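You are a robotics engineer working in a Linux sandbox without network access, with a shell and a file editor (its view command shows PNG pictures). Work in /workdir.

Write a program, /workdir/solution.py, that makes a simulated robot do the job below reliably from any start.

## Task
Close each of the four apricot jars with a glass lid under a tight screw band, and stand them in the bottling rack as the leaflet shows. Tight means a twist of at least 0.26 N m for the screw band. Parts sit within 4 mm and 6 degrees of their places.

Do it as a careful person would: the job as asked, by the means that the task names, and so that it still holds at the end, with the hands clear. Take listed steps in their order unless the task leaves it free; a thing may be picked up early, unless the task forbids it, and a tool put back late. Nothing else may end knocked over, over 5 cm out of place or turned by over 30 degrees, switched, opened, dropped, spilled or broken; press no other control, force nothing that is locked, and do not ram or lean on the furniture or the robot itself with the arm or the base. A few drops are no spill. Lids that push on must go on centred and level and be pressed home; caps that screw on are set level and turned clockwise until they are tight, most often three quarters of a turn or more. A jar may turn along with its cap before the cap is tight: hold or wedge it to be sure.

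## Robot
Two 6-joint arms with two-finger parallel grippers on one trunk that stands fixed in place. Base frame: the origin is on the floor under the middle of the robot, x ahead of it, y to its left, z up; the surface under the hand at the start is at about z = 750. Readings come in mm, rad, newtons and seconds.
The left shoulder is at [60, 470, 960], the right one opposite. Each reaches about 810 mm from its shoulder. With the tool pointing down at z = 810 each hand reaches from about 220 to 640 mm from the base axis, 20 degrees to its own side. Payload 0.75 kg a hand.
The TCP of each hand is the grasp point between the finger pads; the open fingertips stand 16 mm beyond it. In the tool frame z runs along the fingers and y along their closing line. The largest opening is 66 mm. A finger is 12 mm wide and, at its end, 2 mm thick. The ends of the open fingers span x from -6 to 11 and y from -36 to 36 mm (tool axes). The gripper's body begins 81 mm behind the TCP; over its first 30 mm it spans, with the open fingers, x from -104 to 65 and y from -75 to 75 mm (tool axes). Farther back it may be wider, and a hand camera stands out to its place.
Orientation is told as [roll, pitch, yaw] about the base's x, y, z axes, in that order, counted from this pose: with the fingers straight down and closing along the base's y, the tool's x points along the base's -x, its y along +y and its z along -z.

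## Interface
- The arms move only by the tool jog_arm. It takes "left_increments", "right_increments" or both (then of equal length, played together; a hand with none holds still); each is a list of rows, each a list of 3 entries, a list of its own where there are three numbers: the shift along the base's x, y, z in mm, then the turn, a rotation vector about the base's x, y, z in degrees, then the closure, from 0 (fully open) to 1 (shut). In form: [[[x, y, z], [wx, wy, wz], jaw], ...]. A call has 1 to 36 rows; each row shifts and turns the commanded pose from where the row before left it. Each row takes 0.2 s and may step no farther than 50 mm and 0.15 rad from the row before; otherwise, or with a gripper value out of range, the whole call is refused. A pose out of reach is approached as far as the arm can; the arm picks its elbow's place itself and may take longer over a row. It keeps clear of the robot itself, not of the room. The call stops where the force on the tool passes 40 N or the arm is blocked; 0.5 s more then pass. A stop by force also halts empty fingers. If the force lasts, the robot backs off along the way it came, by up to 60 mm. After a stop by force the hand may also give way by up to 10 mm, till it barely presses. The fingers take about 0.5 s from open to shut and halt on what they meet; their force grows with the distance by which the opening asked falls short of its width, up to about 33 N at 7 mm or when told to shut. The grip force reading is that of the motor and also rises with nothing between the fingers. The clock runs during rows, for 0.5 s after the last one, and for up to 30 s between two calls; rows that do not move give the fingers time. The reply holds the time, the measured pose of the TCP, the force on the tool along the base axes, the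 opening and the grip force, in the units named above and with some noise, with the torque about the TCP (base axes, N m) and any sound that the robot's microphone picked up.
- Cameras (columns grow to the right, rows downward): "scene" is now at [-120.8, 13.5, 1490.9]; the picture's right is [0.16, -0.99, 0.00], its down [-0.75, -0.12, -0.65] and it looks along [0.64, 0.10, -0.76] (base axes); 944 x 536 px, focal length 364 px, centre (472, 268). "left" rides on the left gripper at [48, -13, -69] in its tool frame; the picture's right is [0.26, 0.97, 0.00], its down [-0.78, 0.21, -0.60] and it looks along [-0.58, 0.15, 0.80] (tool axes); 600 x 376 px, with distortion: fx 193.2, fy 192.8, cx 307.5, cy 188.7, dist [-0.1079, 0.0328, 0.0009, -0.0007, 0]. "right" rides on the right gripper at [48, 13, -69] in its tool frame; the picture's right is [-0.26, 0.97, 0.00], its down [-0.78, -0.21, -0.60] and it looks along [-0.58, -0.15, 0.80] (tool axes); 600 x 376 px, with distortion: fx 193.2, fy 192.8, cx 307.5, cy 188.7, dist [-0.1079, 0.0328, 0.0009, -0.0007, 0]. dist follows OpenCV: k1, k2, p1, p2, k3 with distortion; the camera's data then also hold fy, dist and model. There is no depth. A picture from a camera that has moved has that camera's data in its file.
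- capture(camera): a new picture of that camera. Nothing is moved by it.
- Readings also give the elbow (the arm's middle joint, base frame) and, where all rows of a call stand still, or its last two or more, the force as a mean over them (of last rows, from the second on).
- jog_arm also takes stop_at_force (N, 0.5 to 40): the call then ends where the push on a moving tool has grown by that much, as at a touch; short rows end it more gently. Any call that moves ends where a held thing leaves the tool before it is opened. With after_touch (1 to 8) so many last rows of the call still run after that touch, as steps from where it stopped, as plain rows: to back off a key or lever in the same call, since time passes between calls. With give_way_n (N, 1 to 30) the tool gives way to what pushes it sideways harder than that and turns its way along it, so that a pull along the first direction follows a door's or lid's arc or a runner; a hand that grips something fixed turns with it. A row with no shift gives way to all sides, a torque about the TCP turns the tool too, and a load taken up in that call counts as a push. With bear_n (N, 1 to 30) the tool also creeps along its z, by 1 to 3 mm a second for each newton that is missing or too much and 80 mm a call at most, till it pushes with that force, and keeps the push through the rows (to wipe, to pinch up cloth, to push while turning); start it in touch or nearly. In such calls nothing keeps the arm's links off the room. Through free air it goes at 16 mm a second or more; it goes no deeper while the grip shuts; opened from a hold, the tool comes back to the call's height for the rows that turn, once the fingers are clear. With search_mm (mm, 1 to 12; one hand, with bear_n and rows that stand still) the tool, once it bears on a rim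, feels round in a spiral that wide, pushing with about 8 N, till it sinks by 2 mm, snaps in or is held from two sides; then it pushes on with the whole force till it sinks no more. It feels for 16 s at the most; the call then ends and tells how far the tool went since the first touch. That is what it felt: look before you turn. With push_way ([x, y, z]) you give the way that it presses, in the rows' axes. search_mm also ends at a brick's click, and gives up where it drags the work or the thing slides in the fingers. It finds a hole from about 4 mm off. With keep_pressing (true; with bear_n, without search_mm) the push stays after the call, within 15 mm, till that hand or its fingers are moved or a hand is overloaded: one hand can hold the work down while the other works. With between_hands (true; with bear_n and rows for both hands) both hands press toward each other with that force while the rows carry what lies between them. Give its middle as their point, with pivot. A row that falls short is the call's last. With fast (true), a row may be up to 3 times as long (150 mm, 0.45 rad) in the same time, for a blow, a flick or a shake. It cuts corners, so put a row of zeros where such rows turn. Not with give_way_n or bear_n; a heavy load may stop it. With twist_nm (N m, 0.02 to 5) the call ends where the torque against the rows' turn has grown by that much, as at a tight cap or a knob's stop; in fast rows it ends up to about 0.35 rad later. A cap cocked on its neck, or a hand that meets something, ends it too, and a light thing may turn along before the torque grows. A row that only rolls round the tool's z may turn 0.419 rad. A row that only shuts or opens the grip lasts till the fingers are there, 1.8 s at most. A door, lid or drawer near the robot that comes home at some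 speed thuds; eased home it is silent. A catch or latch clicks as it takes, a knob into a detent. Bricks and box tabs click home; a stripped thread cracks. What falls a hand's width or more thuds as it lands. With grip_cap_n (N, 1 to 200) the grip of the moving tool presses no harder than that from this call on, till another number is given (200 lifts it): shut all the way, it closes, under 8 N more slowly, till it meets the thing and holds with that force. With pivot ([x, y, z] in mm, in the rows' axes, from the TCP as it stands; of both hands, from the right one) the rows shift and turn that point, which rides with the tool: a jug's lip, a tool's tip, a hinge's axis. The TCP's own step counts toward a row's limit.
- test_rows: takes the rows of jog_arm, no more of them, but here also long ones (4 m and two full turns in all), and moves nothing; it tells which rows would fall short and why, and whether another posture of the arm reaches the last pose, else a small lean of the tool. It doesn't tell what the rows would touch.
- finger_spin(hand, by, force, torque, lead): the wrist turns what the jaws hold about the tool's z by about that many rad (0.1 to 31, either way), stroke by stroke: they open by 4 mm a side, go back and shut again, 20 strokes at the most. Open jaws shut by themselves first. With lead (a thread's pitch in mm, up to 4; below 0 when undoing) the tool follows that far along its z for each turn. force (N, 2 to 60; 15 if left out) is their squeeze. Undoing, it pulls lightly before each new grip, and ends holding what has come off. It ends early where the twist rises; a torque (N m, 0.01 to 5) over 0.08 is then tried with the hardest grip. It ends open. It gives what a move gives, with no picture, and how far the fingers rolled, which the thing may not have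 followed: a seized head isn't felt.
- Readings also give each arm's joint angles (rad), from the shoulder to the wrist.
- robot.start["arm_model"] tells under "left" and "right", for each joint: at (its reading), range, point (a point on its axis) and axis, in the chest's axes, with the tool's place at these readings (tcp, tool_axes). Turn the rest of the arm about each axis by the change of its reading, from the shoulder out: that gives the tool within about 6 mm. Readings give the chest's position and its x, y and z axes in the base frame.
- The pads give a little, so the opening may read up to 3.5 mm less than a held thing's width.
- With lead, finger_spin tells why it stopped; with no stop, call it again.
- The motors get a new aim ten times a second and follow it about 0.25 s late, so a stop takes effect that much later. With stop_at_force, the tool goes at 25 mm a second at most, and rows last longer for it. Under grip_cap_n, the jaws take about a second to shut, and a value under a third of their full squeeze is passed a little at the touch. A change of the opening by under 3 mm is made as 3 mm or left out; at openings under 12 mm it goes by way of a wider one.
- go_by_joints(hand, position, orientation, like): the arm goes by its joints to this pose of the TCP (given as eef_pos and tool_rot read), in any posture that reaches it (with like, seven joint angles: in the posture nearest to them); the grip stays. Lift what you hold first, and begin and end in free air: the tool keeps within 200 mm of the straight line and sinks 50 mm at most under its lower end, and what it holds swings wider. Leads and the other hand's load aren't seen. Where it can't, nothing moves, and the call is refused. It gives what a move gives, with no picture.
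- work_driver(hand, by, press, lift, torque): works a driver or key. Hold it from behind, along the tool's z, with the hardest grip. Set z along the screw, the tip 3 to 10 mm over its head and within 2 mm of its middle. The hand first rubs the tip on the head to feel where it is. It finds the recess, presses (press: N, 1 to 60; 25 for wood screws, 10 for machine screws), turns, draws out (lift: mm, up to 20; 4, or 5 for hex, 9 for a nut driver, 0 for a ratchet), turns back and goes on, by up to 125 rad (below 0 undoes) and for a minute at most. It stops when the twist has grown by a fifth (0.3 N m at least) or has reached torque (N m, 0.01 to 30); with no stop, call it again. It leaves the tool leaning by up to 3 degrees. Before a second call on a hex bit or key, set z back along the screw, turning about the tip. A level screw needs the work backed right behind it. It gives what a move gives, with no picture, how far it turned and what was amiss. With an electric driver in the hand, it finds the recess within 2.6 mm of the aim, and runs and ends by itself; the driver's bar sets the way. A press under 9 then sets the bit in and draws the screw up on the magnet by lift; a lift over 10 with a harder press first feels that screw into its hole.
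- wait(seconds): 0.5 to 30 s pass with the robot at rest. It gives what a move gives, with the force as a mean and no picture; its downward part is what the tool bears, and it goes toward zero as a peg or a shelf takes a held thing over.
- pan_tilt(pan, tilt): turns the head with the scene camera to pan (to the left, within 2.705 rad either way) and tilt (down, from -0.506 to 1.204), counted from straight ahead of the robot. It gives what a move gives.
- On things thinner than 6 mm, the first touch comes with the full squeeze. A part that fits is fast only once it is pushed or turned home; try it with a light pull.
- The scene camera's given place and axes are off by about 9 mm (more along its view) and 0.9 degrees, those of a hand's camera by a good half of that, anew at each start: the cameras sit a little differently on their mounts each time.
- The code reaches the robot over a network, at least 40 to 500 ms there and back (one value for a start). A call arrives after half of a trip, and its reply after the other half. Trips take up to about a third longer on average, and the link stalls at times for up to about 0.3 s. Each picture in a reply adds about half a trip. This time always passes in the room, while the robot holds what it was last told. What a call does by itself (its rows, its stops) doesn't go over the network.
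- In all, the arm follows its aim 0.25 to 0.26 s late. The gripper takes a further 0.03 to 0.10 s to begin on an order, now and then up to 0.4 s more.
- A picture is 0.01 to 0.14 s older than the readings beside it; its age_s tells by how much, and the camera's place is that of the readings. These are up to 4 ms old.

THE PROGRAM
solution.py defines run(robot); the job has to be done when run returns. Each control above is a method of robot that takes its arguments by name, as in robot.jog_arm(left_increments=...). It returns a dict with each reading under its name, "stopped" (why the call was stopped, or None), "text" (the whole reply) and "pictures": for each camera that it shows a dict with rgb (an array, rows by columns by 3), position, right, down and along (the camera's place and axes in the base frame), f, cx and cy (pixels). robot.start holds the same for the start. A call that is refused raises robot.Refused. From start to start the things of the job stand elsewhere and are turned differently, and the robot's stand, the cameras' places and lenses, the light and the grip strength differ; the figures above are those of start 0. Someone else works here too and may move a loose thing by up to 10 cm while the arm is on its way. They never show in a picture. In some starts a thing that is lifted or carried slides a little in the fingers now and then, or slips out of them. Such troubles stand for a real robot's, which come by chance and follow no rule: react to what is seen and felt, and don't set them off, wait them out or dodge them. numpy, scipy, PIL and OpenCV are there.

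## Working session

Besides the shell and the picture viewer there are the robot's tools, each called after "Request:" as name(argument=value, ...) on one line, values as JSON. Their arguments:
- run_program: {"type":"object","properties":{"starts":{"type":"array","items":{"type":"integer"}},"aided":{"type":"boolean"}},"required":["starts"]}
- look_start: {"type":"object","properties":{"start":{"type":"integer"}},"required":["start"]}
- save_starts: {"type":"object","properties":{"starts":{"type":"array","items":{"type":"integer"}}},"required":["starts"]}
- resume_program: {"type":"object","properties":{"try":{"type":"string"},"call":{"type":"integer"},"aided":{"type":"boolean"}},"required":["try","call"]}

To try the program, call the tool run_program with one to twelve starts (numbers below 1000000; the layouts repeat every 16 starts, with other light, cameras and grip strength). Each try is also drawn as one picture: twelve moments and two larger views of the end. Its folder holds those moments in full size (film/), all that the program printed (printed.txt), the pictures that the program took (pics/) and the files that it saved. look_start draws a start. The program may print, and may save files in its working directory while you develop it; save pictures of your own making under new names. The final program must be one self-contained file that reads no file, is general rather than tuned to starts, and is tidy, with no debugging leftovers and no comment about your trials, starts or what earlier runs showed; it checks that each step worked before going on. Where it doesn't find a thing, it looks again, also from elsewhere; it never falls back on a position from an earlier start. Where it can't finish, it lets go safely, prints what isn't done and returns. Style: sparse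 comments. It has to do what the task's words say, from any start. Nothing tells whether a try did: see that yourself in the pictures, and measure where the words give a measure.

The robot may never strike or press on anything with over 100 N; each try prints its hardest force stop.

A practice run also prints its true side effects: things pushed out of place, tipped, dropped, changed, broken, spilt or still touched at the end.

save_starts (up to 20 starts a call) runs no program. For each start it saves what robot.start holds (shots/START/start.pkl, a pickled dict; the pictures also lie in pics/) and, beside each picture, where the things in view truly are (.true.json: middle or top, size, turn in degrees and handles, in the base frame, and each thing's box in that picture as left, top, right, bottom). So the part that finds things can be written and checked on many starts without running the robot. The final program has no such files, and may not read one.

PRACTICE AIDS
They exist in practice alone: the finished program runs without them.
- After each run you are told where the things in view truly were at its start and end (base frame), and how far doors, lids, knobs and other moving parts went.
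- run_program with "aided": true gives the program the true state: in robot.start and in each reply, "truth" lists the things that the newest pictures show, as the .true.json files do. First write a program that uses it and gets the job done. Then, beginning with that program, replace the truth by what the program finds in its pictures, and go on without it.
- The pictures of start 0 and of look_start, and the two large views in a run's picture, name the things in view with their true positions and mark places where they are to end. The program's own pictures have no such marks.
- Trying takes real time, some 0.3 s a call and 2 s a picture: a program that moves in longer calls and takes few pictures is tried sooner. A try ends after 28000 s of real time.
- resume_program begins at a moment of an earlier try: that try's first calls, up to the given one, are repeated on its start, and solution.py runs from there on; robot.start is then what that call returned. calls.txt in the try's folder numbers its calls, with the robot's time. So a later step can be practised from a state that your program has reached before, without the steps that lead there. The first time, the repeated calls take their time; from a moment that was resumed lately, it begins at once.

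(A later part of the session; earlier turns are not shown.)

```bash
cd /workdir; cat src/vision.py src/calib.py
```

```text
LEVER = 200.0


def twisted(p, R, twist):
    """A pose shifted by twist[:3] and turned in place by twist[3:] / LEVER."""
    return p + twist[:3], turn(twist[3:] / LEVER) @ R


def twist_between(p0, R0, p1, R1):
    return np.r_[p1 - p0, LEVER * turn_of(R1 @ R0.T)]


def ramp(x, low, high):
    return np.clip((x - low) / (high - low), 0, 1)


TONES = {
    "board": lambda light, red, yellow: ramp(red + yellow, 0.33, -0.02),
    "bright": lambda light, red, yellow: ramp(light - 1.5 * (red + yellow), -0.7, 0.1),
    "metal": lambda light, red, yellow: ramp(0.4 * red + yellow, 0.01, -0.11),
    "dark": lambda light, red, yellow: -1.5 * np.exp(light),
    "rim": lambda light, red, yellow: 3 * light,
    "orange": lambda light, red, yellow: ramp(red + 0.3 * yellow, 0.2, 0.48) * ramp(red - 0.4 * yellow, -0.08, 0),
    "syrup": lambda light, red, yellow: 0.7 * (light + red + yellow),
    "gold": lambda light, red, yellow: ramp(yellow - 1.6 * red, -0.05, 0.15) * ramp(yellow, 0.15, 0.5),
    "green": lambda light, red, yellow: ramp(red, -0.02, -0.18) * ramp(yellow, 0.22, 0.1),
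    "khaki": lambda light, red, yellow: ramp(yellow - 1.6 * red, 0.05, 0.15) * ramp(yellow, 0.5, 0.35),
    "any": lambda light, red, yellow: np.dstack([1.5 * light, 4 * red, 2.5 * yellow]),
}


class View:
    """A picture with its camera. Colours are log ratios, counted from the colour of the board."""

    def __init__(self, picture):
        self.rgb = np.asarray(picture["rgb"])
        self.p = np.array(picture["position"], float)
        self.R = Rotation.from_matrix(np.array([picture["right"], picture["down"], picture["along"]]).T).as_matrix()
        self.focal = np.array([picture["f"], picture.get("fy", picture["f"])])
        self.middle = np.array([picture["cx"], picture["cy"]])
        self.lens = picture.get("dist", [0] * 5)
        r, g, b = cv2.split(np.log(cv2.GaussianBlur(self.rgb.astype(np.float32), (0, 0), 0.7) + 4))
        self.raw = np.dstack([g, r - g, g - b])
        self.clear = np.ones(g.shape, np.uint8)
        self.balance(np.array([5, 0.04, 0.12]))

    def balance(self, white):
        self.white, self.tones = white, {}

    def tone(self, name):
        if name not in self.tones:
            self.tones[name] = TONES[name](*cv2.split(self.raw - np.float32(self.white))).astype(np.float32)
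        return self.tones[name]

    def pixels(self, points):
        local = (points - self.p) @ self.R
        xy = local[..., :2] / np.maximum(local[..., 2:], 1e-3)
        xy = xy * np.minimum(1, 4 / (np.linalg.norm(xy, axis=-1, keepdims=True) + 1e-9))
        x, y, rr = xy[..., 0], xy[..., 1], (xy ** 2).sum(-1)
        k1, k2, p1, p2, k3 = self.lens
        gain = 1 + rr * (k1 + rr * (k2 + rr * k3))
        return self.middle + self.focal * np.stack([x * gain + 2 * p1 * x * y + p2 * (rr + 2 * x * x),
                                                    y * gain + 2 * p2 * x * y + p1 * (rr + 2 * y * y)], -1)

    def at(self, image, pixels):
        grid = np.clip(pixels, -9, 9999).astype(np.float32)
        return cv2.remap(image, grid if grid.ndim == 3 else grid[None], None, cv2.INTER_LINEAR)

    def edges(self, outline, tone, reach):
        """For outline points (point, tangent, outward): pixels to the edge, its strength, and pixels per mm."""
        points, along, outward = outline.transpose(1, 0, 2)
        spot = self.pixels(points)
        slope = np.stack([self.pixels(points + 0.1 * e) - spot for e in np.eye(3)], -1) * 10
        tangent = unit(np.einsum("nij,nj->ni", slope, along))
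        normal = tangent[:, ::-1] * [1, -1]
        gain = np.einsum("ni,nij->nj", normal, slope)
        side = np.where((gain * outward).sum(1) < 0, -1, 1)[:, None]
        normal, gain = normal * side, gain * side
        steps = np.arange(-int(2 * reach) - 4, int(2 * reach) + 5) / 2
        line = spot[:, None] + steps[:, None] * normal[:, None]
        profile = sum(self.at(self.tone(tone), line + s * tangent[:, None]) for s in (-1.5, 0, 1.5)) / 3
        inner, centre, outer = profile[:, :-6], profile[:, 3:-3], profile[:, 6:]
        if tone == "any":
            strength = np.linalg.norm(inner - outer, axis=2)
        elif tone == "rim":
            strength = 2 * centre - inner - outer - 0.5 * np.abs(inner - outer)
        else:
            strength = inner - outer
        steps, rows = steps[3:-3], np.arange(len(spot))
        usable = self.at(self.clear, line)
        usable = (usable[:, :-6] & usable[:, 6:]) > 0
        merit = np.minimum(strength, 0.4 + 0.2 * strength) * np.exp(-0.5 * (steps / reach) ** 2) * usable
        best = merit[:, 1:-1].argmax(1) + 1
        for _ in range(2):
            best = np.clip(best + np.sign(strength[rows, best + 1] - strength[rows, best - 1]).astype(int)
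                           * (np.maximum(strength[rows, best + 1], strength[rows, best - 1]) > strength[rows, best]),
                           1, len(steps) - 2)
        before, peak, after = (strength[rows, best + k] for k in (-1, 0, 1))
        offset = steps[best] + 0.25 * np.clip((after - before) / (2 * peak - before - after + 1e-6), -1, 1)
        seen = usable[:, len(steps) // 2]
        found = ramp(peak, 0.08, 0.3) * seen * usable[rows, best] * (peak >= np.maximum(before, after))
        return offset, found, gain, seen


def circle(radius, height, count=32, middle=(0, 0)):
    angle = (np.arange(count) + 0.5) * 2 * np.pi / count
    out = np.stack([np.cos(angle), np.sin(angle), 0 * angle], 1)
    return np.stack([radius * out + [*middle, height], cross(UP, out), out], 1)


def stroke(a, b, outward, count):
    a, b = np.asarray(a, float), np.asarray(b, float)
    points = a + (np.arange(count)[:, None] + 0.5) / count * (b - a)
    return np.stack(np.broadcast_arrays(points, unit(b - a), np.asarray(outward, float)), 1)


def slab(half_x, half_y, top, eye, spacing):
    """The top edges of a flat box: those whose side face shows from eye, and the others."""
    parts = [np.zeros((0, 3, 3))], [np.zeros((0, 3, 3))]
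    for out, half, length in (([1, 0, 0], half_x, half_y), ([-1, 0, 0], half_x, half_y),
                              ([0, 1, 0], half_y, half_x), ([0, -1, 0], half_y, half_x)):
        out = np.array(out, float)
        middle, along = half * out + UP * top, cross(UP, out) * length
        parts[int(eye @ out < half)].append(stroke(middle - along, middle + along, out, int(2 * length / spacing)))
    return np.vstack(parts[0]), np.vstack(parts[1])


def contour(profile, eye, count=36):
    """The outline of a convex round body with this (radius, height) profile, as seen from eye."""
    profile = np.array([(0, profile[0][1]), *profile, (0, profile[-1][1])], float)
    normals = unit(np.diff(profile, axis=0)[:, ::-1] * [1, -1])
    out = circle(1, 0, count)[:, 2]
    facing = [nr * (out @ eye - r) + nh * (eye[2] - h) > 0 for (r, h), (nr, nh) in zip(profile, normals)]
    parts = []
    for i in range(1, len(normals)):
        (r, h), (nr, nh) = profile[i], normals[i]
        ring = circle(r, h, count)
        ring[:, 2] = ring[:, 0] - UP * profile[:, 1].mean()
        parts.append(ring[facing[i - 1] != facing[i]])
        grazing = (r - nh * (eye[2] - h) / nr) / (np.hypot(*eye[:2]) + 1e-9) if nr > 0.01 else 2
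        for side in (-1, 1) if abs(grazing) < 1 else ():
            angle = np.arctan2(eye[1], eye[0]) + side * np.arccos(grazing)
            way, (r1, h1) = np.array([np.cos(angle), np.sin(angle), 0]), profile[i + 1]
            parts.append(stroke(r * way + h * UP, r1 * way + h1 * UP, nr * way + nh * UP, int((h1 - h) / 6) + 1))
    return np.vstack(parts)


def board_shape(eye):
    return list(zip(("bright", "board"), slab(150, 370, 0, eye, 8)))


def rack_shape(eye):
    return [("metal", np.vstack(slab(88, 88, 3.8, eye, 8))),
            ("rim", np.vstack([circle(33.7, 31.5, 28, cup) for cup in CUPS]))]


def fingers_shape(eye):
    """The ends of the open fingers, in the tool's frame."""
    edges = np.vstack([stroke([8.2, 36.6, 13], [13.5, 47.1, -12], [1, 1, 0], 16),
                       stroke([-3.2, 33.3, 13], [-16.1, 36.6, -24], [-1, -1, 0], 20),
                       stroke([-0.6, 33, 16], [6.1, 33, 16], UP, 4)])
    return [("dark", np.vstack([edges, edges * [1, -1, 1]]))]


CUPS = [(x, y) for x in (45, -45) for y in (-45, 45)]


def match(view, shape, p, R, reach):
    """Edges near a body's outline: their offsets, weights, pixels per twist of the body, and which are in view."""
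    found = []
    for tone, outline in shape((view.p - p) @ R):
        if len(outline):
            outline = outline @ R.T
            lever = outline[:, 0].copy()
            outline[:, 0] += p
            offset, weight, gain, seen = view.edges(outline, tone, reach)
            found.append((offset, weight, np.hstack([gain, cross(lever, gain) / LEVER]), seen))
    return [np.concatenate(part) for part in zip(*found)]


def align(view, shape, p, R, expected, stiffness, reaches):
    """Moves a body till its outline lies on the picture's edges; stiffness ties it to the expected pose."""
    for reach in reaches:
        offset, weight, gain, seen = match(view, shape, p, R, reach)
        pull, step = twist_between(p, R, *expected), np.zeros(6)
        for scale in (reach / 2, reach / 3, reach / 4):
            w = weight / (1 + ((offset - gain @ step) / scale) ** 2) / max(1, scale) ** 2
            firmness = (gain.T * w) @ gain + stiffness
            step = np.linalg.solve(firmness, (gain.T * w) @ offset + stiffness @ pull)
        p, R = twisted(p, R, step)
    hits = (weight * np.exp(-0.5 * (offset - gain @ step) ** 2)).sum()
    return p, R, hits, seen.sum(), firmness


LEVEL = np.eye(3)
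FLAT = [0, 1, 5]
CHANCE = np.random.default_rng(0)


def carried(lever):
    """Turns a twist about one point into the same twist about a point this far from it."""
    matrix = np.eye(6)
    matrix[:3, 3:] = cross(np.eye(3), lever).T / LEVER
    return matrix


def spring(shift, degrees):
    return np.diag(1 / np.r_[np.ones(3) * shift, np.ones(3) * np.radians(degrees) * LEVER] ** 2)


class Fixture:
    def __init__(self, shape, p, R):
        self.shape, self.p, self.R = shape, np.asarray(p, float), R


def sight(view, fixtures, shift, degrees, reaches, tries=1):
    """Corrects the pose of a view's camera by the outlines of known things. Gives the share of them found."""
    outlines = []
    for thing in fixtures:
        for tone, outline in thing.shape((view.p - thing.p) @ thing.R):
            outline = outline @ thing.R.T
            outline[:, 0] += thing.p - view.p
            spot = view.pixels(outline[:, 0] + view.p)
            outlines.append((tone, outline[(np.abs(spot - view.middle) < view.middle + 60).all(1)]))
    if sum(len(outline) for _, outline in outlines) < 10:
        return 0
    stiffness, best = spring(shift, degrees), None
    for attempt in range(tries):
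        start = twisted(view.p, LEVEL, CHANCE.normal(size=6) / np.sqrt(np.diag(stiffness)) * (attempt > 0))
        p, R, hits, seen, _ = align(view, lambda eye: outlines, *start, (view.p, LEVEL), stiffness, reaches)
        moved = twist_between(view.p, LEVEL, p, R)
        merit = hits - 0.5 * moved @ stiffness @ moved
        if best is None or merit > best[0]:
            best = merit, p, R, hits / (seen + 5)
    _, p, R, share = best
    view.p, view.R = view.p - (p - view.p) @ R, R.T @ view.R
    return share


TRIM_SPREAD = np.array([4, 2, 2, 8, 8, 8, 7, 5, 7, 2, 2, 2.0])


def sight_fingers(arm, views):
    """Finds where a hand's camera sits from how its fingers show. Gives a view of them with the room blurred away."""
    own = copy.copy(views[0])
    own.raw, own.clear = np.mean([view.raw for view in views], 0), np.ones_like(own.clear)
    own.balance(np.median([view.white for view in views], 0))
    own.p, own.R = arm.mount
    sight(own, [Fixture(fingers_shape, 0 * UP, LEVEL)], 5, 0.3, (16, 12, 8, 6, 4, 3, 2.5), 16)
    arm.trim[6:] = twist_between(*arm.mount, own.p, own.R)
    return own


def adjust(arms, own_views, views, fixtures):
    """One least-squares step for the arms' trims, the fixtures' places and the views' camera poses."""
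    first = 12 * len(arms) + 3 * len(fixtures)
    size = first + 6 * len(views)
    terms = []

    def term(columns, matrix, wanted, weight, scale, whole=False):
        terms.append((np.concatenate(columns), matrix, wanted, weight, scale, whole))

    for i, (arm, own) in enumerate(zip(arms, own_views)):
        term([12 * i + np.arange(12)], np.diag(1 / TRIM_SPREAD), -arm.trim / TRIM_SPREAD, 1, 99)
        own.p, own.R = twisted(*arm.mount, arm.trim[6:])
        offset, weight, gain, _ = match(own, fingers_shape, 0 * UP, LEVEL, 2.5)
        term([12 * i + 6 + np.arange(6)], -gain @ carried(-own.p), offset, weight, 0.8)
    for k, view in enumerate(views):
        own, i = first + 6 * k + np.arange(6), arms.index(view.arm)
        p, R, sway = view.arm.camera(view.q)
        term([own, 12 * i + np.arange(12)], np.hstack([np.eye(6), -sway]) / 0.6,
             twist_between(view.p, view.R, p, R) / 0.6, 1, 5, True)
        for j, thing in enumerate(fixtures):
            offset, weight, gain, _ = match(view, thing.shape, thing.p, thing.R, 2.5)
            term([own, 12 * len(arms) + 3 * j + np.arange(3)],
                 np.hstack([-gain @ carried(thing.p - view.p), gain[:, FLAT]]), offset, weight, 0.8)
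    step = np.zeros(size)
    for attempt in range(8):
        firmness, push = 1e-4 * np.eye(size), np.zeros(size)
        for columns, matrix, wanted, weight, scale, whole in terms:
            miss = (wanted - matrix @ step[columns]) ** 2
            w = weight / (1 + (miss.sum() if whole else miss) / scale ** 2)
            firmness[np.ix_(columns, columns)] += (matrix.T * w) @ matrix
            push[columns] += (matrix.T * w) @ wanted
        step = np.linalg.solve(firmness, push)
    for i, arm in enumerate(arms):
        arm.trim = arm.trim + step[12 * i:12 * i + 12]
    for j, thing in enumerate(fixtures):
        twist = np.zeros(6)
        twist[FLAT] = step[12 * len(arms) + 3 * j:][:3]
        thing.p, thing.R = twisted(thing.p, thing.R, twist)
    for k, view in enumerate(views):
        view.p, view.R = twisted(view.p, view.R, step[first + 6 * k:][:6])


def calibrate(arms, views, fixtures):
    """Finds each arm's joint offsets and camera mount from views of the board and the rack."""
    own_views = [sight_fingers(arm, [view for view in views if view.arm is arm]) for arm in arms]
    for shift, degrees, reaches, tries in ((12, 3, (24, 16, 12, 8, 6, 4, 3, 2.5), 10), (4, 1, (10, 8, 6, 4, 3, 2.5), 4),
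                                           (1.5, 0.4, (5, 4, 3, 2.5), 1), (1, 0.3, (3, 2.5), 1)):
        shares = []
        for arm in arms:
            arm.white = np.median([board_colour(view, fixtures[0]) for view in views if view.arm is arm], 0)
        for view in views:
            view.arm.locate(view)
            view.balance(np.r_[board_colour(view, fixtures[0])[0], view.arm.white[1:]])
            shares.append(sight(view, fixtures, shift, degrees, reaches, tries))
        for _ in range(3):
            adjust(arms, own_views, views, fixtures)
    return shares
```

```bash
cd /workdir; cat src/parts.py
```

```text
TABLE, BOARD = 750.0, 762.0
NEAR = 300
CONTENTS = [(25.8, -34), (25.8, 18), (20.7, 32.6)]
KNOB = [(15.2, 3.5), (15.9, 8.5)]
FLANGE = [(23.8, -4), (24.2, 1.2)]
SKIRT = [(28.3, -8.3), (28.7, 8.5)]


def jar_shape(eye):
    """The fruit's sides, and as much of the syrup's surface as shows through the jar's mouth."""
    body, lit = contour(CONTENTS, eye), circle(*CONTENTS[-1])
    if eye[2] - 42 > 0.5 * np.hypot(*eye[:2]):
        lit[lit[:, 2] @ eye > 0.12 * np.hypot(*eye[:2]), 0, 2] = 42
    return [("orange", body[body[:, 0, 2] < 24]), ("syrup", lit)]


def lid_shape(eye):
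    return [("green", contour(KNOB, eye)), ("any", contour(FLANGE, eye))]


def band_shape(eye):
    brink = circle(28.2, 9)
    brink = brink[(brink[:, 2] @ eye > 28 + 0.2 * np.linalg.norm(eye)) & (25 < eye[2] < NEAR)]
    return [("gold", contour(SKIRT, eye)), ("any", brink)] + [("any", circle(17.9, 9))] * int(eye[2] > 25)


class Kind:
    """A sort of part: its size, its looks, and its grips: heights of pads and fingertips along its axis, and a cost."""

    def __init__(self, name, radius, half, tone, profile, outline, hold, cover=None, cover_at=0):
        self.name, self.radius, self.half, self.tone, self.profile = name, radius, half, tone, profile
        self.outline, self.cover, self.cover_at = outline, cover, cover_at
        self.top = 56 if cover else half
        self.opening, self.widths, *self.grips = hold
        self.mass = 0.25 if tone == "orange" else 0.0

    def shape(self, eye):
        if not self.cover:
            return self.outline(eye)
        body, lift = contour(self.profile, eye), np.outer([1, 0, 0], UP * self.cover_at)
        cover = [(tone, line + lift) for tone, line in self.cover.outline(eye - lift[0])]
        from_above = 0.75 * np.linalg.norm(eye) < eye[2] < NEAR
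        return cover if from_above else cover[:2] + [("orange", body[body[:, 0, 2] < 17])]


BY_BODY_OR_NECK = 66, (46, 61), (11, -1, 0), (35.5, 29, 1.2)
LID = Kind("glass lid", 24.5, 10, "green", KNOB, lid_shape, (46, (28, 35.5), (7.5, 3.2, 0)))
BAND = Kind("screw band", 28.5, 9, "gold", SKIRT, band_shape, (66, (51, 59), (3, -4, 0)))
OPEN = Kind("open jar", 29, 42, "orange", CONTENTS, jar_shape, BY_BODY_OR_NECK)
LIDDED = Kind("jar with a lid", 29, 42, "orange", CONTENTS[:2], None, BY_BODY_OR_NECK, LID, 46)
BANDED = Kind("jar with a loose band", 29, 42, "orange", CONTENTS[:2], None, BY_BODY_OR_NECK[:3], BAND, 46)
CLOSED = Kind("closed jar", 29, 42, "orange", CONTENTS[:2], None, (66, (51, 61), (42, 31, 0), (11, -1, 1.2)), BAND, 40)


def axes_along(axis):
    swing = cross(UP, axis)
    return turn((unit(swing) if np.abs(swing).max() > 1e-6 else LEVEL[0]) * np.arccos(np.clip(axis[2], -1, 1)))


class Part:
    def __init__(self, kind, p, axis=UP, score=0.0):
        self.kind, self.p, self.axis, self.score = kind, np.asarray(p, float), np.asarray(axis, float), score

    @property
    def R(self):
        return axes_along(self.axis)

    @property
    def tilt(self):
        return np.degrees(np.arccos(np.clip(self.axis[2], -1, 1)))

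    def cover(self):
        return Part(self.kind.cover, self.p + self.kind.cover_at * self.axis, self.axis)

    def pivoted(self, height, way, angle):
        """This part, turned about a line through its axis at some height."""
        axis = turn(way * angle) @ self.axis
        return Part(self.kind, self.p + height * (self.axis - axis), axis)

    def bounds(self):
        return [(self.kind.radius, -self.kind.half), (self.kind.radius, self.kind.top)]

    def carried_to(self, p, R):
        """This part, given in a frame, where that frame has this pose."""
        return Part(self.kind, p + R @ self.p, R @ self.axis)

    def hull(self, view, profile=None, grow=0):
        """The part's silhouette in a picture, as a polygon."""
        rings = np.vstack([circle(r + grow, h + grow * np.sign(h - 5), 20)[:, 0] for r, h in profile or self.kind.profile])
        return cv2.convexHull(np.int32(view.pixels(rings @ self.R.T + self.p).clip(-2000, 2000) * 8))[:, 0]

    def hide(self, view, grow=3):
        profile = [(27, -40), (27, 21), (22, 35)] if self.kind is OPEN else self.bounds()
        cv2.fillConvexPoly(view.clear, self.hull(view, profile, grow), 0, shift=3)

    def likeness(self, view):
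        """How well the part's colour fills its silhouette and ends there, from 0 to 1."""
        outer = self.hull(view, grow=10)
        low = np.maximum(outer.min(0) // 8, 0)
        window = tuple(slice(a, max(a, b)) for a, b in zip(low[::-1], outer.max(0)[::-1] // 8 + 1))
        tone, clear = view.tone(self.kind.tone)[window], view.clear[window]
        zones = np.zeros(clear.shape, np.uint8)
        if not zones.size:
            return 0.0
        layers = [(outer, 1), (self.hull(view, grow=2), 0), (self.hull(view, grow=-1.5), 2)]
        if self.kind is BAND:
            layers.append((self.hull(view, [(17.9, 9)]), 0))
        if self.kind.cover:
            layers.append((self.hull(view, [(28.5, 22), (28.5, 55)]), 0))
        for polygon, zone in layers:
            cv2.fillConvexPoly(zones, polygon - 8 * low, zone, shift=3)
        inside, around = (tone[(zones == zone) & (clear > 0)] for zone in (2, 1))
        return float(inside.sum() / (len(inside) + 0.1 * (zones == 2).sum() + 1) - around.sum() / (len(around) + 1))

    def evidence(self, view):
        """How well colour and edges bear this part out, from 0 to 2."""
        if self.kind.cover and np.linalg.norm(view.p - self.p) < NEAR:
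            return 0.8 * self.cover().evidence(view) + 0.4 * max(self.likeness(view), 0.2)
        offset, weight, _, seen = match(view, self.kind.shape, self.p, self.R, 2.2)
        score = self.likeness(view) + (weight * np.exp(-0.5 * offset ** 2)).sum() / (seen.sum() + 8)
        return score * ramp(self.cover().likeness(view), 0.1, 0.4) if self.kind.cover else score

    def fitted(self, view, freedom, blur):
        """A copy that lies on the picture's edges; blur is how many mm it may be off to begin with."""
        scale = view.focal[0] / np.linalg.norm(self.p - view.p)
        reaches = np.maximum(blur * scale * np.array([1.5, 1, 0.6, 0.3, 0.1, 0]), 2.2)
        p, R = align(view, self.kind.shape, self.p, self.R, (self.p, self.R), freedom, reaches)[:2]
        part = Part(self.kind, p, R[:, 2])
        part.score = part.evidence(view)
        return part


def freedom(across, height, degrees):
    return np.diag(1 / np.array([across, across, height, *[np.radians(degrees) * LEVER] * 2, 0.1]) ** 2)


def point_under(view, pixel, z):
    """Where the ray of a pixel meets a level plane."""
    wanted = xy = (np.asarray(pixel) - view.middle) / view.focal
    for _ in range(12):
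        xy = xy + wanted - (view.pixels(view.p + view.R @ np.r_[xy, 1]) - view.middle) / view.focal
    ray = view.R @ np.r_[xy, 1]
    return view.p + ray * (z - view.p[2]) / min(ray[2], -0.01)


def plan_grid(middle, half_x, half_y, step, z):
    x, y = np.meshgrid(np.arange(-half_x, half_x + 1, step), np.arange(-half_y, half_y + 1, step), indexing="ij")
    return np.stack([x + middle[0], y + middle[1], z + 0 * x], -1)


def find_rectangle(view, image, grid, half_x, half_y, yaws):
    """The place and turn of the rectangle in which a picture stands out most from what is around it."""
    step, best = grid[1, 0, 0] - grid[0, 0, 0], (-np.inf,)
    plan = view.at(image, view.pixels(grid))
    span = step * int(np.hypot(half_x, half_y) / step + 6)
    for yaw in np.radians(yaws):
        local = plan_grid([0, 0], span, span, step, 0) @ turn(UP * yaw)
        depth = np.minimum(half_x - np.abs(local[..., 0]), half_y - np.abs(local[..., 1]))
        kernel = np.sign(depth) * (np.abs(depth) < 20)
        kernel = kernel / np.where(kernel > 0, (kernel > 0).sum(), (kernel < 0).sum())
        merit = cv2.filter2D(plan, -1, kernel, borderType=cv2.BORDER_REPLICATE)
        if merit.max() > best[0]:
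            best = merit.max(), grid.reshape(-1, 3)[merit.argmax()], turn(UP * yaw)
    return best


def settle(view, thing, across, degrees, reaches):
    """Slides a fixture on its level till it lies on the picture's edges. Gives the share of them found."""
    stiffness = np.diag(1 / np.array([across, across, 0.01, 0.01, 0.01, np.radians(degrees) * LEVER]) ** 2)
    thing.p, thing.R, hits, seen, _ = align(view, thing.shape, thing.p, thing.R, (thing.p, thing.R), stiffness, reaches)
    return hits / (seen + 20)


def board_colour(view, board):
    spots = view.pixels(plan_grid([0, 0], 135, 350, 12, 0).reshape(-1, 3) @ board.R.T + board.p)
    colours = view.at(view.raw, spots)[0][view.at(view.clear, spots)[0] > 0]
    return np.median(colours, 0) if len(colours) > 50 else view.white


def find_board(view):
    grid = plan_grid([550, 0], 350, 750, 5, BOARD)
    light, red, yellow = cv2.split(view.raw - np.median(view.at(view.raw, view.pixels(grid[20:-20, 50:-50])), (0, 1)))
    pale = ramp(red + yellow, 0, -0.25) * ramp(light, -0.4, 0)
    _, p, R = find_rectangle(view, pale, grid, 150, 370, np.arange(-30, 31, 2))
    board = Fixture(board_shape, p, R)
    view.balance(board_colour(view, board))
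    return board, sight(view, [board], 9, 1, (6, 5, 4, 3, 2.5), 4)


def find_rack(view, board):
    grid = plan_grid(board.p, 200, 420, 4, BOARD + 12)
    _, p, R = find_rectangle(view, view.tone("metal"), grid, 88, 88, np.arange(-45, 45, 5))
    tries = [Fixture(rack_shape, [p[0] + dx, p[1] + dy, BOARD], R) for dx in (-8, 0, 8) for dy in (-6, 6)]
    shares = [settle(view, rack, 10, 5, (4, 3, 3, 2.5)) for rack in tries]
    return tries[np.argmax(shares)], max(shares)


def table_span(view, board):
    """How far the table reaches to the right and left of the board's middle; the floor is orange."""
    local = plan_grid([0, 0], 250, 900, 5, TABLE - BOARD)
    plan = cv2.GaussianBlur(view.at(view.tone("orange"), view.pixels(local @ board.R.T + board.p)), (0, 0), 3)
    y = local[0, np.median(plan, 0) > 0.22, 1]
    return max(y[y < -400], default=-900), min(y[y > 400], default=900)


def keep_to_table(view, board, span):
    edge = np.linspace(0, 1, 40)[:, None]
    corners = np.array([[-400, span[0] + 5, -12], [400, span[0] + 5, -12], [400, span[1] - 5, -12], [-400, span[1] - 5, -12]])
    rim = np.vstack([a + edge * (b - a) for a, b in zip(corners, np.roll(corners, 1, 0))]) @ board.R.T + board.p
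    rim = rim[(rim - view.p) @ view.R[:, 2] > 20]
    view.clear &= cv2.fillPoly(np.zeros_like(view.clear), [np.int32(view.pixels(rim).clip(-3000, 3000))], 1)


def find_cloth(view, grid):
    """Points on the surface of the big khaki heap, which is hidden from further search."""
    disc = cv2.getStructuringElement(cv2.MORPH_ELLIPSE, (23, 23))
    khaki = np.uint8(cv2.GaussianBlur(view.tone("khaki"), (0, 0), 1.5) > 0.4) & view.clear
    heap = cv2.morphologyEx(cv2.morphologyEx(khaki, cv2.MORPH_CLOSE, disc[8:15, 8:15]), cv2.MORPH_OPEN, disc)
    view.clear &= 1 - heap
    plan = view.at(heap, view.pixels(grid + UP * 10))
    depth = cv2.distanceTransform(plan, cv2.DIST_L2, 3) * (grid[1, 0, 0] - grid[0, 0, 0])
    points = grid * [1, 1, 0] + UP * (TABLE + np.minimum(20 + 1.2 * depth, 115))[..., None]
    return points[::5, ::5][plan[::5, ::5] > 0]


def over_board(board, p):
    """How far inside the board's edge a point lies, and the way out."""
    local = (p - board.p) @ board.R
    depths = [150, 370] - np.abs(local[:2])
    nearest = depths.argmin()
    return depths[nearest], board.R[:, nearest] * np.sign(local[nearest])


def resting_poses(view, kind, pixel, board):
    """The ways in which a part that shows at this pixel may rest."""
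    depth, out = over_board(board, point_under(view, pixel, BOARD + kind.half))
    ways = [(UP, z + kind.half) for z, possible in ((BOARD, depth > -10), (TABLE, depth < max(-5, 14 - kind.radius))) if possible]
    if kind in (LID, BAND) and -kind.radius - 8 < depth < 10:
        ways += [(turn(cross(UP, out) * a) @ UP, TABLE + 3 + kind.half + 14 * a) for a in (0.33, 0.6)]
    if kind in (OPEN, BANDED, CLOSED):
        ways += [(turn(UP * a)[0], (BOARD if depth > 0 else TABLE) + kind.radius) for a in np.arange(12) * np.pi / 6]
    middle = np.mean(kind.profile, 0)[1] * (kind is not OPEN)
    return [Part(kind, point_under(view, pixel, z + middle * axis[2]) - middle * axis, axis) for axis, z in ways]


def best_fit(view, poses, blur):
    """The best of several guesses at a part's pose. Standing level is the likeliest."""
    def fit(part):
        level = part.tilt < 0.5
        found = part.fitted(view, freedom(15, 0.05, 0.05) if level else freedom(15, 3, 8), blur)
        found.axis = UP if level else found.axis
        found.score -= 0 if level else 0.2 + 0.008 * abs(found.tilt - part.tilt)
        return found

    poses = sorted(poses, key=lambda part: -part.likeness(view) - (part.tilt < 0.5))
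    return max(map(fit, poses[:7]), key=lambda part: part.score)


def find_parts(view, kind, board, grid, most, least_score):
    """Finds parts of one kind over a stretch of the table, and hides them from further search."""
    step, found = grid[1, 0, 0] - grid[0, 0, 0], []
    pixels = view.pixels(grid + UP * kind.half)
    untried = np.ones(grid.shape[:2], np.float32)
    for _ in range(most + 4):
        plan = view.at(view.tone(kind.tone), pixels) * view.at(view.clear, pixels)
        width = kind.profile[0][0] / step
        merit = (cv2.GaussianBlur(plan, (0, 0), 0.8 * width) - 0.8 * cv2.GaussianBlur(plan, (0, 0), 2 * width)) * untried
        spot = np.unravel_index(merit.argmax(), merit.shape)
        if merit[spot] < 0.06 or len(found) >= most:
            break
        cv2.circle(untried, spot[::-1], int(25 / step), 0, -1)
        part = best_fit(view, resting_poses(view, kind, pixels[spot], board), 8)
        if part.score > least_score:
            found.append(part)
            part.hide(view, 1)
    return found
```

```bash
cd /workdir; cat src/plan.py src/dev.py
```

```text
FINGER_BALLS = [(13.5, 1, 3.5, 2.5), (8, 2, 3.5, 3.5), (0, 4, 3.5, 5), (-11, 7, 4, 7), (-26, 11, 5, 11), (-45, 17, 6, 17),
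                (-68, 14, 6, 20)]
BODY_BALLS = [(x, y, -96, 22) for x in (-18, 18) for y in (-58, -28, 0, 28, 58)] + [
    (50, -10, -82, 21), (50, 10, -82, 21), (52, 0, -105, 20), (-80, 0, -113, 32), (0, 0, -140, 44), (0, 0, -195, 44)]
WRIST, REACH = 199.7, 596
STATION = np.array([320, 0, TABLE + 42])


def hand_balls(opening, held=None):
    """Balls (x, y, z, radius) in the tool's frame that enclose a hand and what it holds."""
    balls = BODY_BALLS + [(a * x, b * (opening / 2 + y), z, r) for z, y, x, r in FINGER_BALLS for a in (-1, 1) for b in (-1, 1)]
    if held:
        (radius, low), (_, high) = held.bounds()
        rings = np.vstack([circle(radius, h, 10)[:, 0] for h in np.linspace(low, high, 3)])
        balls = balls + [(*point, 1) for point in rings @ held.R.T + held.p]
    return np.array(balls, float)


def box_gap(points, middle, R, half):
    beyond = np.abs((points - middle) @ R) - half
    return np.linalg.norm(np.maximum(beyond, 0), axis=-1) + np.minimum(beyond.max(-1), 0)


class Room:
    """What the hands have to keep clear of."""

    def __init__(self, board, rack):
        self.board, self.rack = board, rack
        self.parts, self.cloth, self.span = [], np.zeros((0, 3)), (-900, 900)
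        self.whim = 0.0

    def ground_gap(self, points):
        board = box_gap(points, self.board.p - 6 * UP, self.board.R, [150, 370, 6])
        own_stand = box_gap(points, np.array([0, 0, 633]), LEVEL, [195, 600, 203])
        return np.minimum(np.minimum(board, own_stand), points[..., 2] - TABLE)

    def thing_gap(self, points, radii, spare):
        gap = np.minimum(box_gap(points, self.rack.p, self.rack.R, [84, 84, 33]),
                         box_gap(points, self.rack.p, self.rack.R, [40, 96, 45]))
        behind_board = (points - self.board.p) @ self.board.R @ [0.9, 0, -0.42] - 170
        gap = np.minimum(gap, np.maximum(-behind_board, TABLE + 60 - points[..., 2]))
        low, high = points.reshape(-1, 3).min(0) - 110, points.reshape(-1, 3).max(0) + 110
        for part in self.parts:
            if part not in spare and (low < part.p).all() and (part.p < high).all():
                offset = points - part.p
                along = offset @ part.axis
                across = np.sqrt(np.maximum((offset ** 2).sum(-1) - along ** 2, 0)) - part.kind.radius
                along = np.maximum(along - part.kind.top, -along - part.kind.half)
                gap = np.minimum(gap, np.hypot(np.maximum(across, 0), np.maximum(along, 0)) + np.minimum(np.maximum(across, along), 0))
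        if not len(self.cloth):
            return gap - radii
        soft = cKDTree(self.cloth).query(points, distance_upper_bound=90)[0] - 8 - radii
        return np.minimum(gap - radii, np.maximum(soft, 4 + 0.1 * soft))

    def gaps(self, p, R, balls, spare=()):
        """For poses of a hand: its distances from the ground and from things."""
        points = p[:, None] + balls[:, :3] @ R.transpose(0, 2, 1)
        return (self.ground_gap(points) - balls[:, 3]).min(1), self.thing_gap(points, balls[:, 3], spare).min(1)

    def clearance(self, arm, p, R):
        return np.min(self.gaps(p[None], R[None], hand_balls(arm.width, arm.held)))

    def cup(self, i):
        return self.rack.p + self.rack.R @ [*CUPS[i], 46]

    def level_at(self, p):
        return BOARD if over_board(self.board, p)[0] > 0 else TABLE


class Pose:
    """A planned pose of a tool, and the way by which it is approached and left."""

    def __init__(self, arm, p, R, way, depth, cost):
        self.arm, self.p, self.R, self.way, self.depth, self.cost = arm, p, R, way, depth, cost


def ways_out(R):
    """Directions between straight up and straight back in which the fingers slide off what they straddle."""
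    way = UP - R[:, :, 2]
    return unit(way - R[:, :, 1] * (way * R[:, :, 1]).sum(1, keepdims=True))


def wrist_bend(*postures):
    """How far the wrist stays from straight, where the arm can't follow a line."""
    bends = np.array(postures)[:, 4]
    return max(bends.min(), -bends.max())


def best_pose(room, arm, p, R, way, cost, opening, spare, depth=8, reach=REACH):
    """The best of many tool poses that is clear and within reach, or None. The fingers straddle a part by depth."""
    away, back = p - arm.chain.shoulder, depth + 42
    ahead, radial = unit((R[:, :, 2] - R[:, :, 0]) * [1, 1, 0]), unit(away * [1, 1, 0])
    stretch = np.maximum(*(np.linalg.norm(away + s * way - WRIST * R[:, :, 2], axis=1) for s in (0, back)))
    cost = (cost + 0.3 * (1 - (ahead * radial).sum(1)) + 1.5 * np.abs(cross(radial, R[:, :, 2])[:, 2])
            + ramp(stretch, 570, REACH) * 0.4 + room.whim * CHANCE.random(len(p)))
    kept = np.flatnonzero((stretch < reach) & (R[:, 2, 2] < 0.05) & (cost < 9))
    if not len(kept):
        return None
    p, R, way, cost, balls = p[kept], R[kept], way[kept], cost[kept], hand_balls(opening)
    ground, things = np.min([room.gaps(p + s * way, R, balls, spare) for s in (0, back / 2, back)], 0)
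    cost = cost + 2.5 * ramp(things, 22, 2) ** 2 + 2 * ramp(things, 4, 2)
    best = None
    for i in np.argsort(cost):
        if best and best.cost <= cost[i]:
            break
        q = arm.posture(p[i], R[i]) if ground[i] > 1 and things[i] > 2 else None
        if q is not None:
            out, found = arm.solve(p[i] + back * way[i], R[i], q)
            travel = np.minimum(q - arm.chain.low, arm.chain.high - q).min()
            if found and np.abs(out - q).max() < 0.7 and travel > 0.04 and wrist_bend(q, out) > 0.17:
                awkward = 3 * ramp(travel, 0.1, 0.04) + ramp(wrist_bend(q, out), 0.35, 0.17)
                best = cheapest([best, Pose(arm, p[i], R[i], way[i], depth, cost[i] + awkward)])
    return best


def grip_poses(part, pads, tips, spin, pitch):
    """Tool poses that take a part, the fingers closing square to its axis and leaning from it by pitch."""
    R = part.R @ Rotation.from_euler("ZY", np.c_[spin, -pitch]).as_matrix() @ TOOL_DOWN
    beyond = np.clip(16 - (pads - tips - 6 * np.abs(np.sin(pitch))) / np.cos(pitch), 2, 14)
    return part.p + pads * part.axis - beyond[:, None] * R[:, :, 2], R


def in_frame(part, p, R):
    return part.carried_to(-p @ R, R.T)


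def plan_placing(room, arm, held, place, spare, reach=REACH):
    """The best tool pose at which a part, given in the tool's frame, stands upright at a place, or None."""
    R = Rotation.from_euler("Z", np.arange(0, 360, 6)[:, None], degrees=True).as_matrix() @ held.R.T
    return best_pose(room, arm, place - R @ held.p, R, np.tile(UP, (len(R), 1)), 0, held.kind.opening, spare, 8, reach)


def plan_grasp(room, arms, part, place, spare):
    """The best grasp after which a part can be stood upright at a place, or None."""
    kind, best = part.kind, None
    pitches = np.radians(np.arange(-88, 89, 8) if part.tilt > 55 else np.arange(-40, 73, 8))
    spin, which = (a.ravel() for a in np.meshgrid(np.radians(np.arange(0, 360, 10)), np.arange(len(pitches))))
    under = [other for other in spare if np.linalg.norm((other.p - part.p)[:2]) < 30]
    for (pads, tips, penalty), arm in itertools.product(kind.grips, arms):
        if np.linalg.norm(part.p - arm.chain.shoulder) > REACH + WRIST + 20 or best and best.cost < penalty:
            continue
        costs = penalty + 0.4 * pitches ** 2 + 0.2 * np.abs(pitches)
        for i, (p, R) in enumerate(zip(*grip_poses(part, pads, tips, 0 * pitches, pitches))):
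            placing = plan_placing(room, arm, in_frame(part, p, R), place, [part, *spare], REACH - 12)
            costs[i] += placing.cost if placing else np.inf
        p, R = grip_poses(part, pads, tips, spin, pitches[which])
        lean = np.arccos(np.clip(-R[:, 2, 2], -1, 1))
        cost = costs[which] + lean ** 2 + 0.4 * lean
        depth = kind.radius + 14 if part.tilt > 55 else kind.top - tips
        best = cheapest([best, best_pose(room, arm, p, R, ways_out(R), cost, kind.opening, [part, *under], depth)])
    return best


def cheapest(plans):
    return min(filter(None, plans), key=lambda plan: plan.cost, default=None)


def plan_screwing(room, arms, jar, spare):
    """A pose in which one hand holds a jar from the side while the other turns its band from above, or None."""
    R = Rotation.from_euler("ZY", [(yaw, -77) for yaw in range(0, 360, 6)], degrees=True).as_matrix() @ TOOL_DOWN
    return cheapest(best_pose(room, holder, jar + 11 * UP - 5 * R[:, :, 2], R, -R[:, :, 2], 0, 66, spare)
                    for holder, turner in (arms, arms[::-1])
                    if np.linalg.norm(jar + (52 + WRIST) * UP - turner.chain.shoulder) < REACH - 25)


def free_places(room, kind, near, spare):
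    """Level places with room around them for a part, the best first, each with a cost."""
    places = []
    for p in plan_grid([360, 0], 80, 400, 20, 0).reshape(-1, 3):
        p[2] = room.level_at(p) + kind.half
        free = room.thing_gap(np.array([p - (kind.half - 12) * UP]), 0, spare)[0]
        if abs(over_board(room.board, p)[0]) > 40 and free > 45:
            places.append((np.hypot(p[0] - near[0], (p[1] - near[1]) / 2) / 80 + 2 * ramp(free, 90, 45), p))
    return sorted(places, key=lambda place: place[0])


def choose_station(room, arms, spare):
    """A place for a jar where both hands can work on it, or None."""
    best = np.inf, None
    for cost, p in free_places(room, OPEN, STATION, spare):
        hold = plan_screwing(room, arms, p, spare) if cost < best[0] and abs(p[1]) < 130 else None
        if hold and cost + hold.cost < best[0]:
            best = cost + hold.cost, p
    return best[1]


def choose_rest(room, arm, held):
    """A place out of the way where a hand can set down what it holds."""
    places = free_places(room, held.kind, [340, 200 * arm.sign], [])[:25]
    return next((p for _, p in places if plan_placing(room, arm, held, p, [])), None)


def most_urgent(room, arms, kind, place, spare):
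    """The part of a kind to fetch next: one that is easy now and would be hard behind a full rack."""
    later = Room(room.board, room.rack)
    later.cloth, later.parts = room.cloth, [Part(CLOSED, room.cup(i)) for i in range(4)]
    choices = []
    for part in room.parts:
        now = part.kind is kind and plan_grasp(room, arms, part, place, spare)
        if now:
            then = plan_grasp(later, arms, part, place, spare)
            choices.append((1.1 * now.cost - (then.cost if then else 9) + 2 * ramp(part.score, 1.0, 0.6), part))
    return min(choices, key=lambda choice: choice[0], default=(0, None))[1]


def plan_travel(room, arm, p, R):
    """A clear way to a pose: how far to rise, joint waypoints across, and how far to come down. None if there is none."""
    balls, goal = hand_balls(arm.width, arm.held), arm.posture(p, R)
    if goal is None:
        return None
    other_balls = np.array(BODY_BALLS, float)
    in_the_way = arm.partner.p + other_balls[:, :3] @ arm.partner.R.T

    def shortfall(route):
        path = np.vstack([np.linspace(a, b, int(np.abs(b - a).max() / 0.04) + 3) for a, b in zip(route, route[1:])])
        places, axes = map(np.array, zip(*map(arm.pose, path)))
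        points = places[:, None] + balls[:, :3] @ axes.transpose(0, 2, 1)
        apart = np.linalg.norm(points[:, :, None] - in_the_way, axis=-1) - balls[:, 3:] - other_balls[:, 3]
        gaps = np.minimum(np.minimum(*room.gaps(places, axes, balls)), apart.min((1, 2)))
        wanted = np.minimum(*(gaps[end] + 0.25 * np.linalg.norm(places - places[end], axis=1) for end in (0, -1)))
        return (np.minimum(wanted, 30) - gaps).max() + np.maximum(12 - gaps[[0, -1]], 0).sum() / 2

    def above(q, p, R):
        raised = [(lift, *arm.solve(p + lift * UP, R, q)) for lift in (35, 70, 110, 160)]
        return [(0, q)] + [(lift, high) for lift, high, found in raised if found and wrist_bend(q, high) > 0.1]

    best = np.inf, None
    choices = [(rise + fall + 500 * arch, rise, fall, [first, *[(first + last) / 2 - [0, arch, 0, 0, 0, 0]] * (arch > 0), last])
               for rise, first in above(arm.q, arm.p, arm.R) for fall, last in above(goal, p, R) for arch in (0, 0.15, 0.35)]
    for effort, rise, fall, route in sorted(choices, key=lambda choice: choice[0]):
        if effort >= best[0]:
            break
        short = shortfall(route)
        if short < 16 and effort + 40 * max(short - 2, 0) < best[0]:
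            best = effort + 40 * max(short - 2, 0), (rise, route[1:], fall)
    return best[1]


import pickle, traceback
np.set_printoptions(suppress=True, precision=1, linewidth=220)
LOG = open('log.txt', 'w'); FITS = []; DEV = dict(truth=[], all=[], clock=0, n=0, job=None, B=None)
def say(*a): print('%4d' % DEV['clock'], '#%d' % DEV['n'], *a, file=LOG, flush=True)
class Spy:
    def __init__(s, robot): s.r = robot; s.start = robot.start; s.Refused = robot.Refused
    def __getattr__(s, name):
        def call(**k):
            try: o = getattr(s.r, name)(**k)
            except s.Refused as e: say('   refused', name, str(e)[:150]); raise
            DEV['n'] += 1; DEV['clock'] = o.get('clock', DEV['clock'])
            if o.get('truth'): DEV['truth'] = o['truth']
            x = [l[:160] for l in o.get('text', '').split('\n') if l and not l.startswith(('clock', 'left_', 'right_', 'chest', 'head', 'left joints', 'right joints'))]
            if name != 'capture' and (o.get('stopped') or any('sound' in l or 'hear' in l or 'out of reach' in l for l in x)): say('   reply', name, str(o.get('stopped'))[:90], [l for l in x if 'sound' in l or 'hear' in l or 'out of reach' in l])
            return o
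        return call
def truth_near(kind, p):
    job = DEV['job']; word = {'glass lid': 'lid', 'screw band': 'band'}.get(kind.name, 'jar')
    l = [t for t in DEV['truth'] if t['name'].endswith(word)]
    if not l or DEV['B'] is None or not job.room: return ''
    b = job.room.board; P = [b.p + b.R @ (np.array(t['centre']) - DEV['B']) for t in l]; i = np.argmin([np.linalg.norm(x - p) for x in P])
    return '%s err %s T%d y%d' % (word, p - P[i], l[i]['tilt'], l[i]['yaw'])
def pdesc(p): return '%s %s T%.0f s%.2f %s' % (p.kind.name, p.p, p.tilt, p.score, truth_near(p.kind, p.p))
def wrap(cls, name, before=None, after=None):
    f = getattr(cls, name)
    def g(*a, **k):
        m = before(*a, **k) if before else None
        try: r = f(*a, **k)
        except Trouble as e:
            if not hasattr(e, 'told'): e.told = 1; say('!! TROUBLE in', name, e)
            raise
        if after: after(r, m, *a, **k)
        return r
    setattr(cls, name, g)
def keep(tag, arm, part):
    v = DEV['view']; FITS.append(dict(tag=tag, n=DEV['n'], side=arm.side, pic=DEV['pic'], p=v.p, R=v.R, white=v.white, clear=np.packbits(v.clear), kind=part.kind.name, pp=part.p, axis=part.axis, truth=DEV['truth'], tool=(arm.p, arm.R), width=arm.width, board=(DEV['job'].room.board.p, DEV['job'].room.board.R)))
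def on_view(r, m, arm, picture): DEV['view'] = r; DEV['pic'] = picture; DEV['clear0'] = r.clear.copy()
wrap(Arm, 'view_of', after=on_view)
wrap(Job, 'inspect', after=lambda r, m, j, arm, part: (say('  inspect', arm.side[0], pdesc(part), 'change %.1f' % r), keep('inspect', arm, part)))
wrap(Job, 'measure_hold', after=lambda r, m, j, arm, view: (say('  hold', arm.side[0], 'w%.1f' % arm.width, arm.held.p, np.degrees(arm.held.axis[:2]), pdesc(r)), keep('hold', arm, r)))
wrap(Job, 'find_cover', after=lambda r, m, j, arm, *a: (say('  cover', arm.side[0], 'off', r.p - j.jar.p, pdesc(r), '|', truth_near(OPEN, j.jar.p)), keep('cover', arm, r)))
def on_survey(r, m, j):
    def one(p):
        t = truth_near(p.kind, p.p); e = [float(x) for x in t[t.find('[') + 1:t.find(']')].split()] if t else [0]; tt = int(t.split(' T')[-1].split()[0]) if t else p.tilt
        return '%s(%d,%d%s)%.1f%s' % (p.kind.name.split()[-1][0] if not p.kind.cover else 'J', *p.p[:2], ',T%d' % p.tilt if p.tilt > 1 else '', p.score, '<BAD e%d T%d>' % (np.linalg.norm(e), tt) if np.linalg.norm(e) > 10 or abs(tt - p.tilt) > 12 else '')
    say('survey', ' '.join(map(one, j.room.parts)), 'DOUBT' * j.doubt, 'racked', ['%.2f/%.2f' % (p.evidence(DEV['scene']), p.cover().likeness(DEV['scene'])) for p in j.in_rack() if DEV['scene'].clear.fill(1) is None])
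wrap(Job, 'survey', after=on_survey)
wrap(Job, 'scene_view', after=lambda r, m, j: DEV.update(scene=r))
wrap(Job, 'pick', before=lambda j, part, *a: say('pick', pdesc(part)))
wrap(Job, 'lower', after=lambda r, m, j, arm, place, *a: say('  lowered', arm.side[0], a[0][-1], 'miss', r, 'lag', arm.lag, 'lean %.0f' % np.degrees(np.arccos(-arm.R[2, 2]))))
wrap(Arm, 'grip', after=lambda r, m, arm, o: o == 0 and say('  grip', arm.side[0], r, arm.p))
wrap(Arm, 'roll', before=lambda arm, d, **k: arm.q[5], after=lambda r, m, arm, d, **k: k and say('  roll %.1f to %.0f lag %.1f' % (np.degrees(arm.q[5] - m), np.degrees(arm.q[5]), np.degrees(arm.aim[5] - arm.q[5])), arm.p, 'Tz', arm.reply[arm.side + '_wrist_torque'][2], truth_near(BAND, DEV['job'].jar.p + 40 * UP), truth_near(OPEN, DEV['job'].jar.p)))
wrap(Job, 'check_cover', after=lambda r, m, j, *a: (not r or j.askew) and say('!! COVER', r, j.askew and 'askew'))
wrap(Job, 'review', before=lambda j: say('review'), after=lambda r, m, j: say('reviewed', j.jar and pdesc(j.jar)))
wrap(Job, 'shift', before=lambda j, *a: say('!! shift'))
_settle = settle
def settle(view, *a):
    r = _settle(view, *a)
    if hasattr(view, 'arm'): say('  rack share %.2f' % r, a[0].p - DEV['job'].room.rack.p)
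    return r
wrap(Job, 'prepare', after=lambda r, m, j: say('prepared', [a.trim for a in j.arms], j.room.board.p - DEV['B'] if DEV['B'] is not None else j.room.board.p))
for _n in ('fetch_jar', 'put_on', 'tighten', 'rack_jar', 'travel', 'step', 'choose', 'put_down', 'approach', 'hold_jar', 'screw', 'carry', 'lift', 'stand', 'bring_nearer', 'make_room'): wrap(Job, _n)
def checkpoint(j):
    r = j.room; f = lambda p: p and (p.kind.name, p.p.tolist(), p.axis.tolist())
    print(repr(dict(n=DEV['n'], trim=[a.trim.tolist() for a in j.arms], aim=[a.aim.tolist() for a in j.arms], white=[a.white.tolist() for a in j.arms], mount=[[m.tolist() for m in a.mount] for a in j.arms], eye=[e.tolist() for e in j.eye], span=[float(x) for x in r.span],
        fx=[(x.p.tolist(), x.R.tolist()) for x in (r.board, r.rack)], jar=f(j.jar), racked=sorted(j.racked), B=None if DEV['B'] is None else DEV['B'].tolist())), file=open('states.txt', 'a'))
wrap(Job, 'step', before=checkpoint)
def restore(j):
    S = STATE; K = {k.name: k for k in (OPEN, LIDDED, BANDED, CLOSED)}; f = lambda x: x and Part(K[x[0]], x[1], x[2]); A = np.array
    for i, a in enumerate(j.arms): a.trim, a.white, a.mount = A(S['trim'][i]), A(S['white'][i]), tuple(map(A, S['mount'][i])); a.read(a.reply); a.aim = np.array(S['aim'][i]) if 'aim' in S else a.q + a.lead(a.q, 0); a.jaw = 1 - a.width / 66 if a.width < 63 else 0.0
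    j.eye = tuple(map(A, S['eye'])); j.room = Room(*[Fixture(s, x[0], A(x[1])) for s, x in zip((board_shape, rack_shape), S['fx'])]); j.room.span = S['span']
    j.jar = f(S['jar']); j.racked = set(S['racked']); DEV['B'] = S['B'] and A(S['B'])
    j.room.parts = [*j.in_rack(), *filter(None, [j.jar])]
_run = run
def run(robot):
    b = [t for t in robot.start.get('truth', []) if 'board' in t['name']]
    if b: DEV['B'] = np.array(b[0]['centre']) + [0, 0, 6.]
    wrap(Job, '__init__', after=lambda r, m, j, *a: DEV.update(job=j))
    spy = Spy(robot)
    if 'STATE' in globals():
        Job.prepare = restore; DEV['n'] = STATE['n']
        spy.start = dict(robot.start, pictures={s: spy.capture(camera=s)['pictures'][s] for s in ('left', 'right')})
    try: _run(spy)
    except Exception as e: say(repr(e), [(f.name, f.lineno) for f in traceback.extract_tb(e.__traceback__) if f.name != 'g']); print('FAILED', repr(e))
    finally: pickle.dump(FITS, open('fits.pkl', 'wb')); pickle.dump(MOVES, open('moves.pkl', 'wb')); say('end')
wrap(Arm, 'line', after=lambda r, m, arm, p, *a: r is None and say('  NO LINE', arm.side, arm.p, p, np.degrees(arm.q)))
VERBOSE = False
def _mv(r, m, arm, p, R=None, *a, **k):
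    if VERBOSE: say('    move', arm.side[0], 'from', m, 'to', np.asarray(p), 'miss', arm.p - p, 'ang %.1f' % (0 if R is None else np.degrees(np.linalg.norm(turn_of(arm.R @ R.T)))), 'q', np.degrees(arm.q), 'F', arm.reply[arm.side + '_wrist_force'], r)
wrap(Arm, 'move', before=lambda arm, *a, **k: arm.p, after=_mv)
wrap(Arm, 'swing', after=lambda r, m, arm, goal, *a: VERBOSE and say('    swing', arm.side[0], arm.p, 'miss', arm.p - arm.pose(goal)[0], 'q', np.degrees(arm.q), r))
wrap(Job, 'hands_off', before=lambda j: say('hands off'))
MOVES = []
def _rd(r, m, arm, reply):
    if hasattr(arm, 'aim'): MOVES.append(dict(side=arm.side, t=reply['clock'], n=DEV['n'], aim=arm.aim.copy(), q=arm.q.copy(), raw=np.array(reply[arm.side + '_joint angles'])[JOINTS], load=arm.held.kind.mass if arm.held else 0, w=arm.width, stopped=bool(reply.get('stopped')), F=reply[arm.side + '_wrist_force'], T=reply[arm.side + '_wrist_torque'], tag=DEV.get('tag')))
wrap(Arm, 'read', after=_rd)
wrap(Arm, 'close_in', after=lambda r, m, arm, target, R, way, stages, tip=(0, 0, 0): not arm.held and stages[-1] == 0 and say('  closed in', arm.side[0], 'miss', arm.p - target, 'lag', arm.lag, 'lean %.0f' % np.degrees(np.arccos(-arm.R[2, 2]))))
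```

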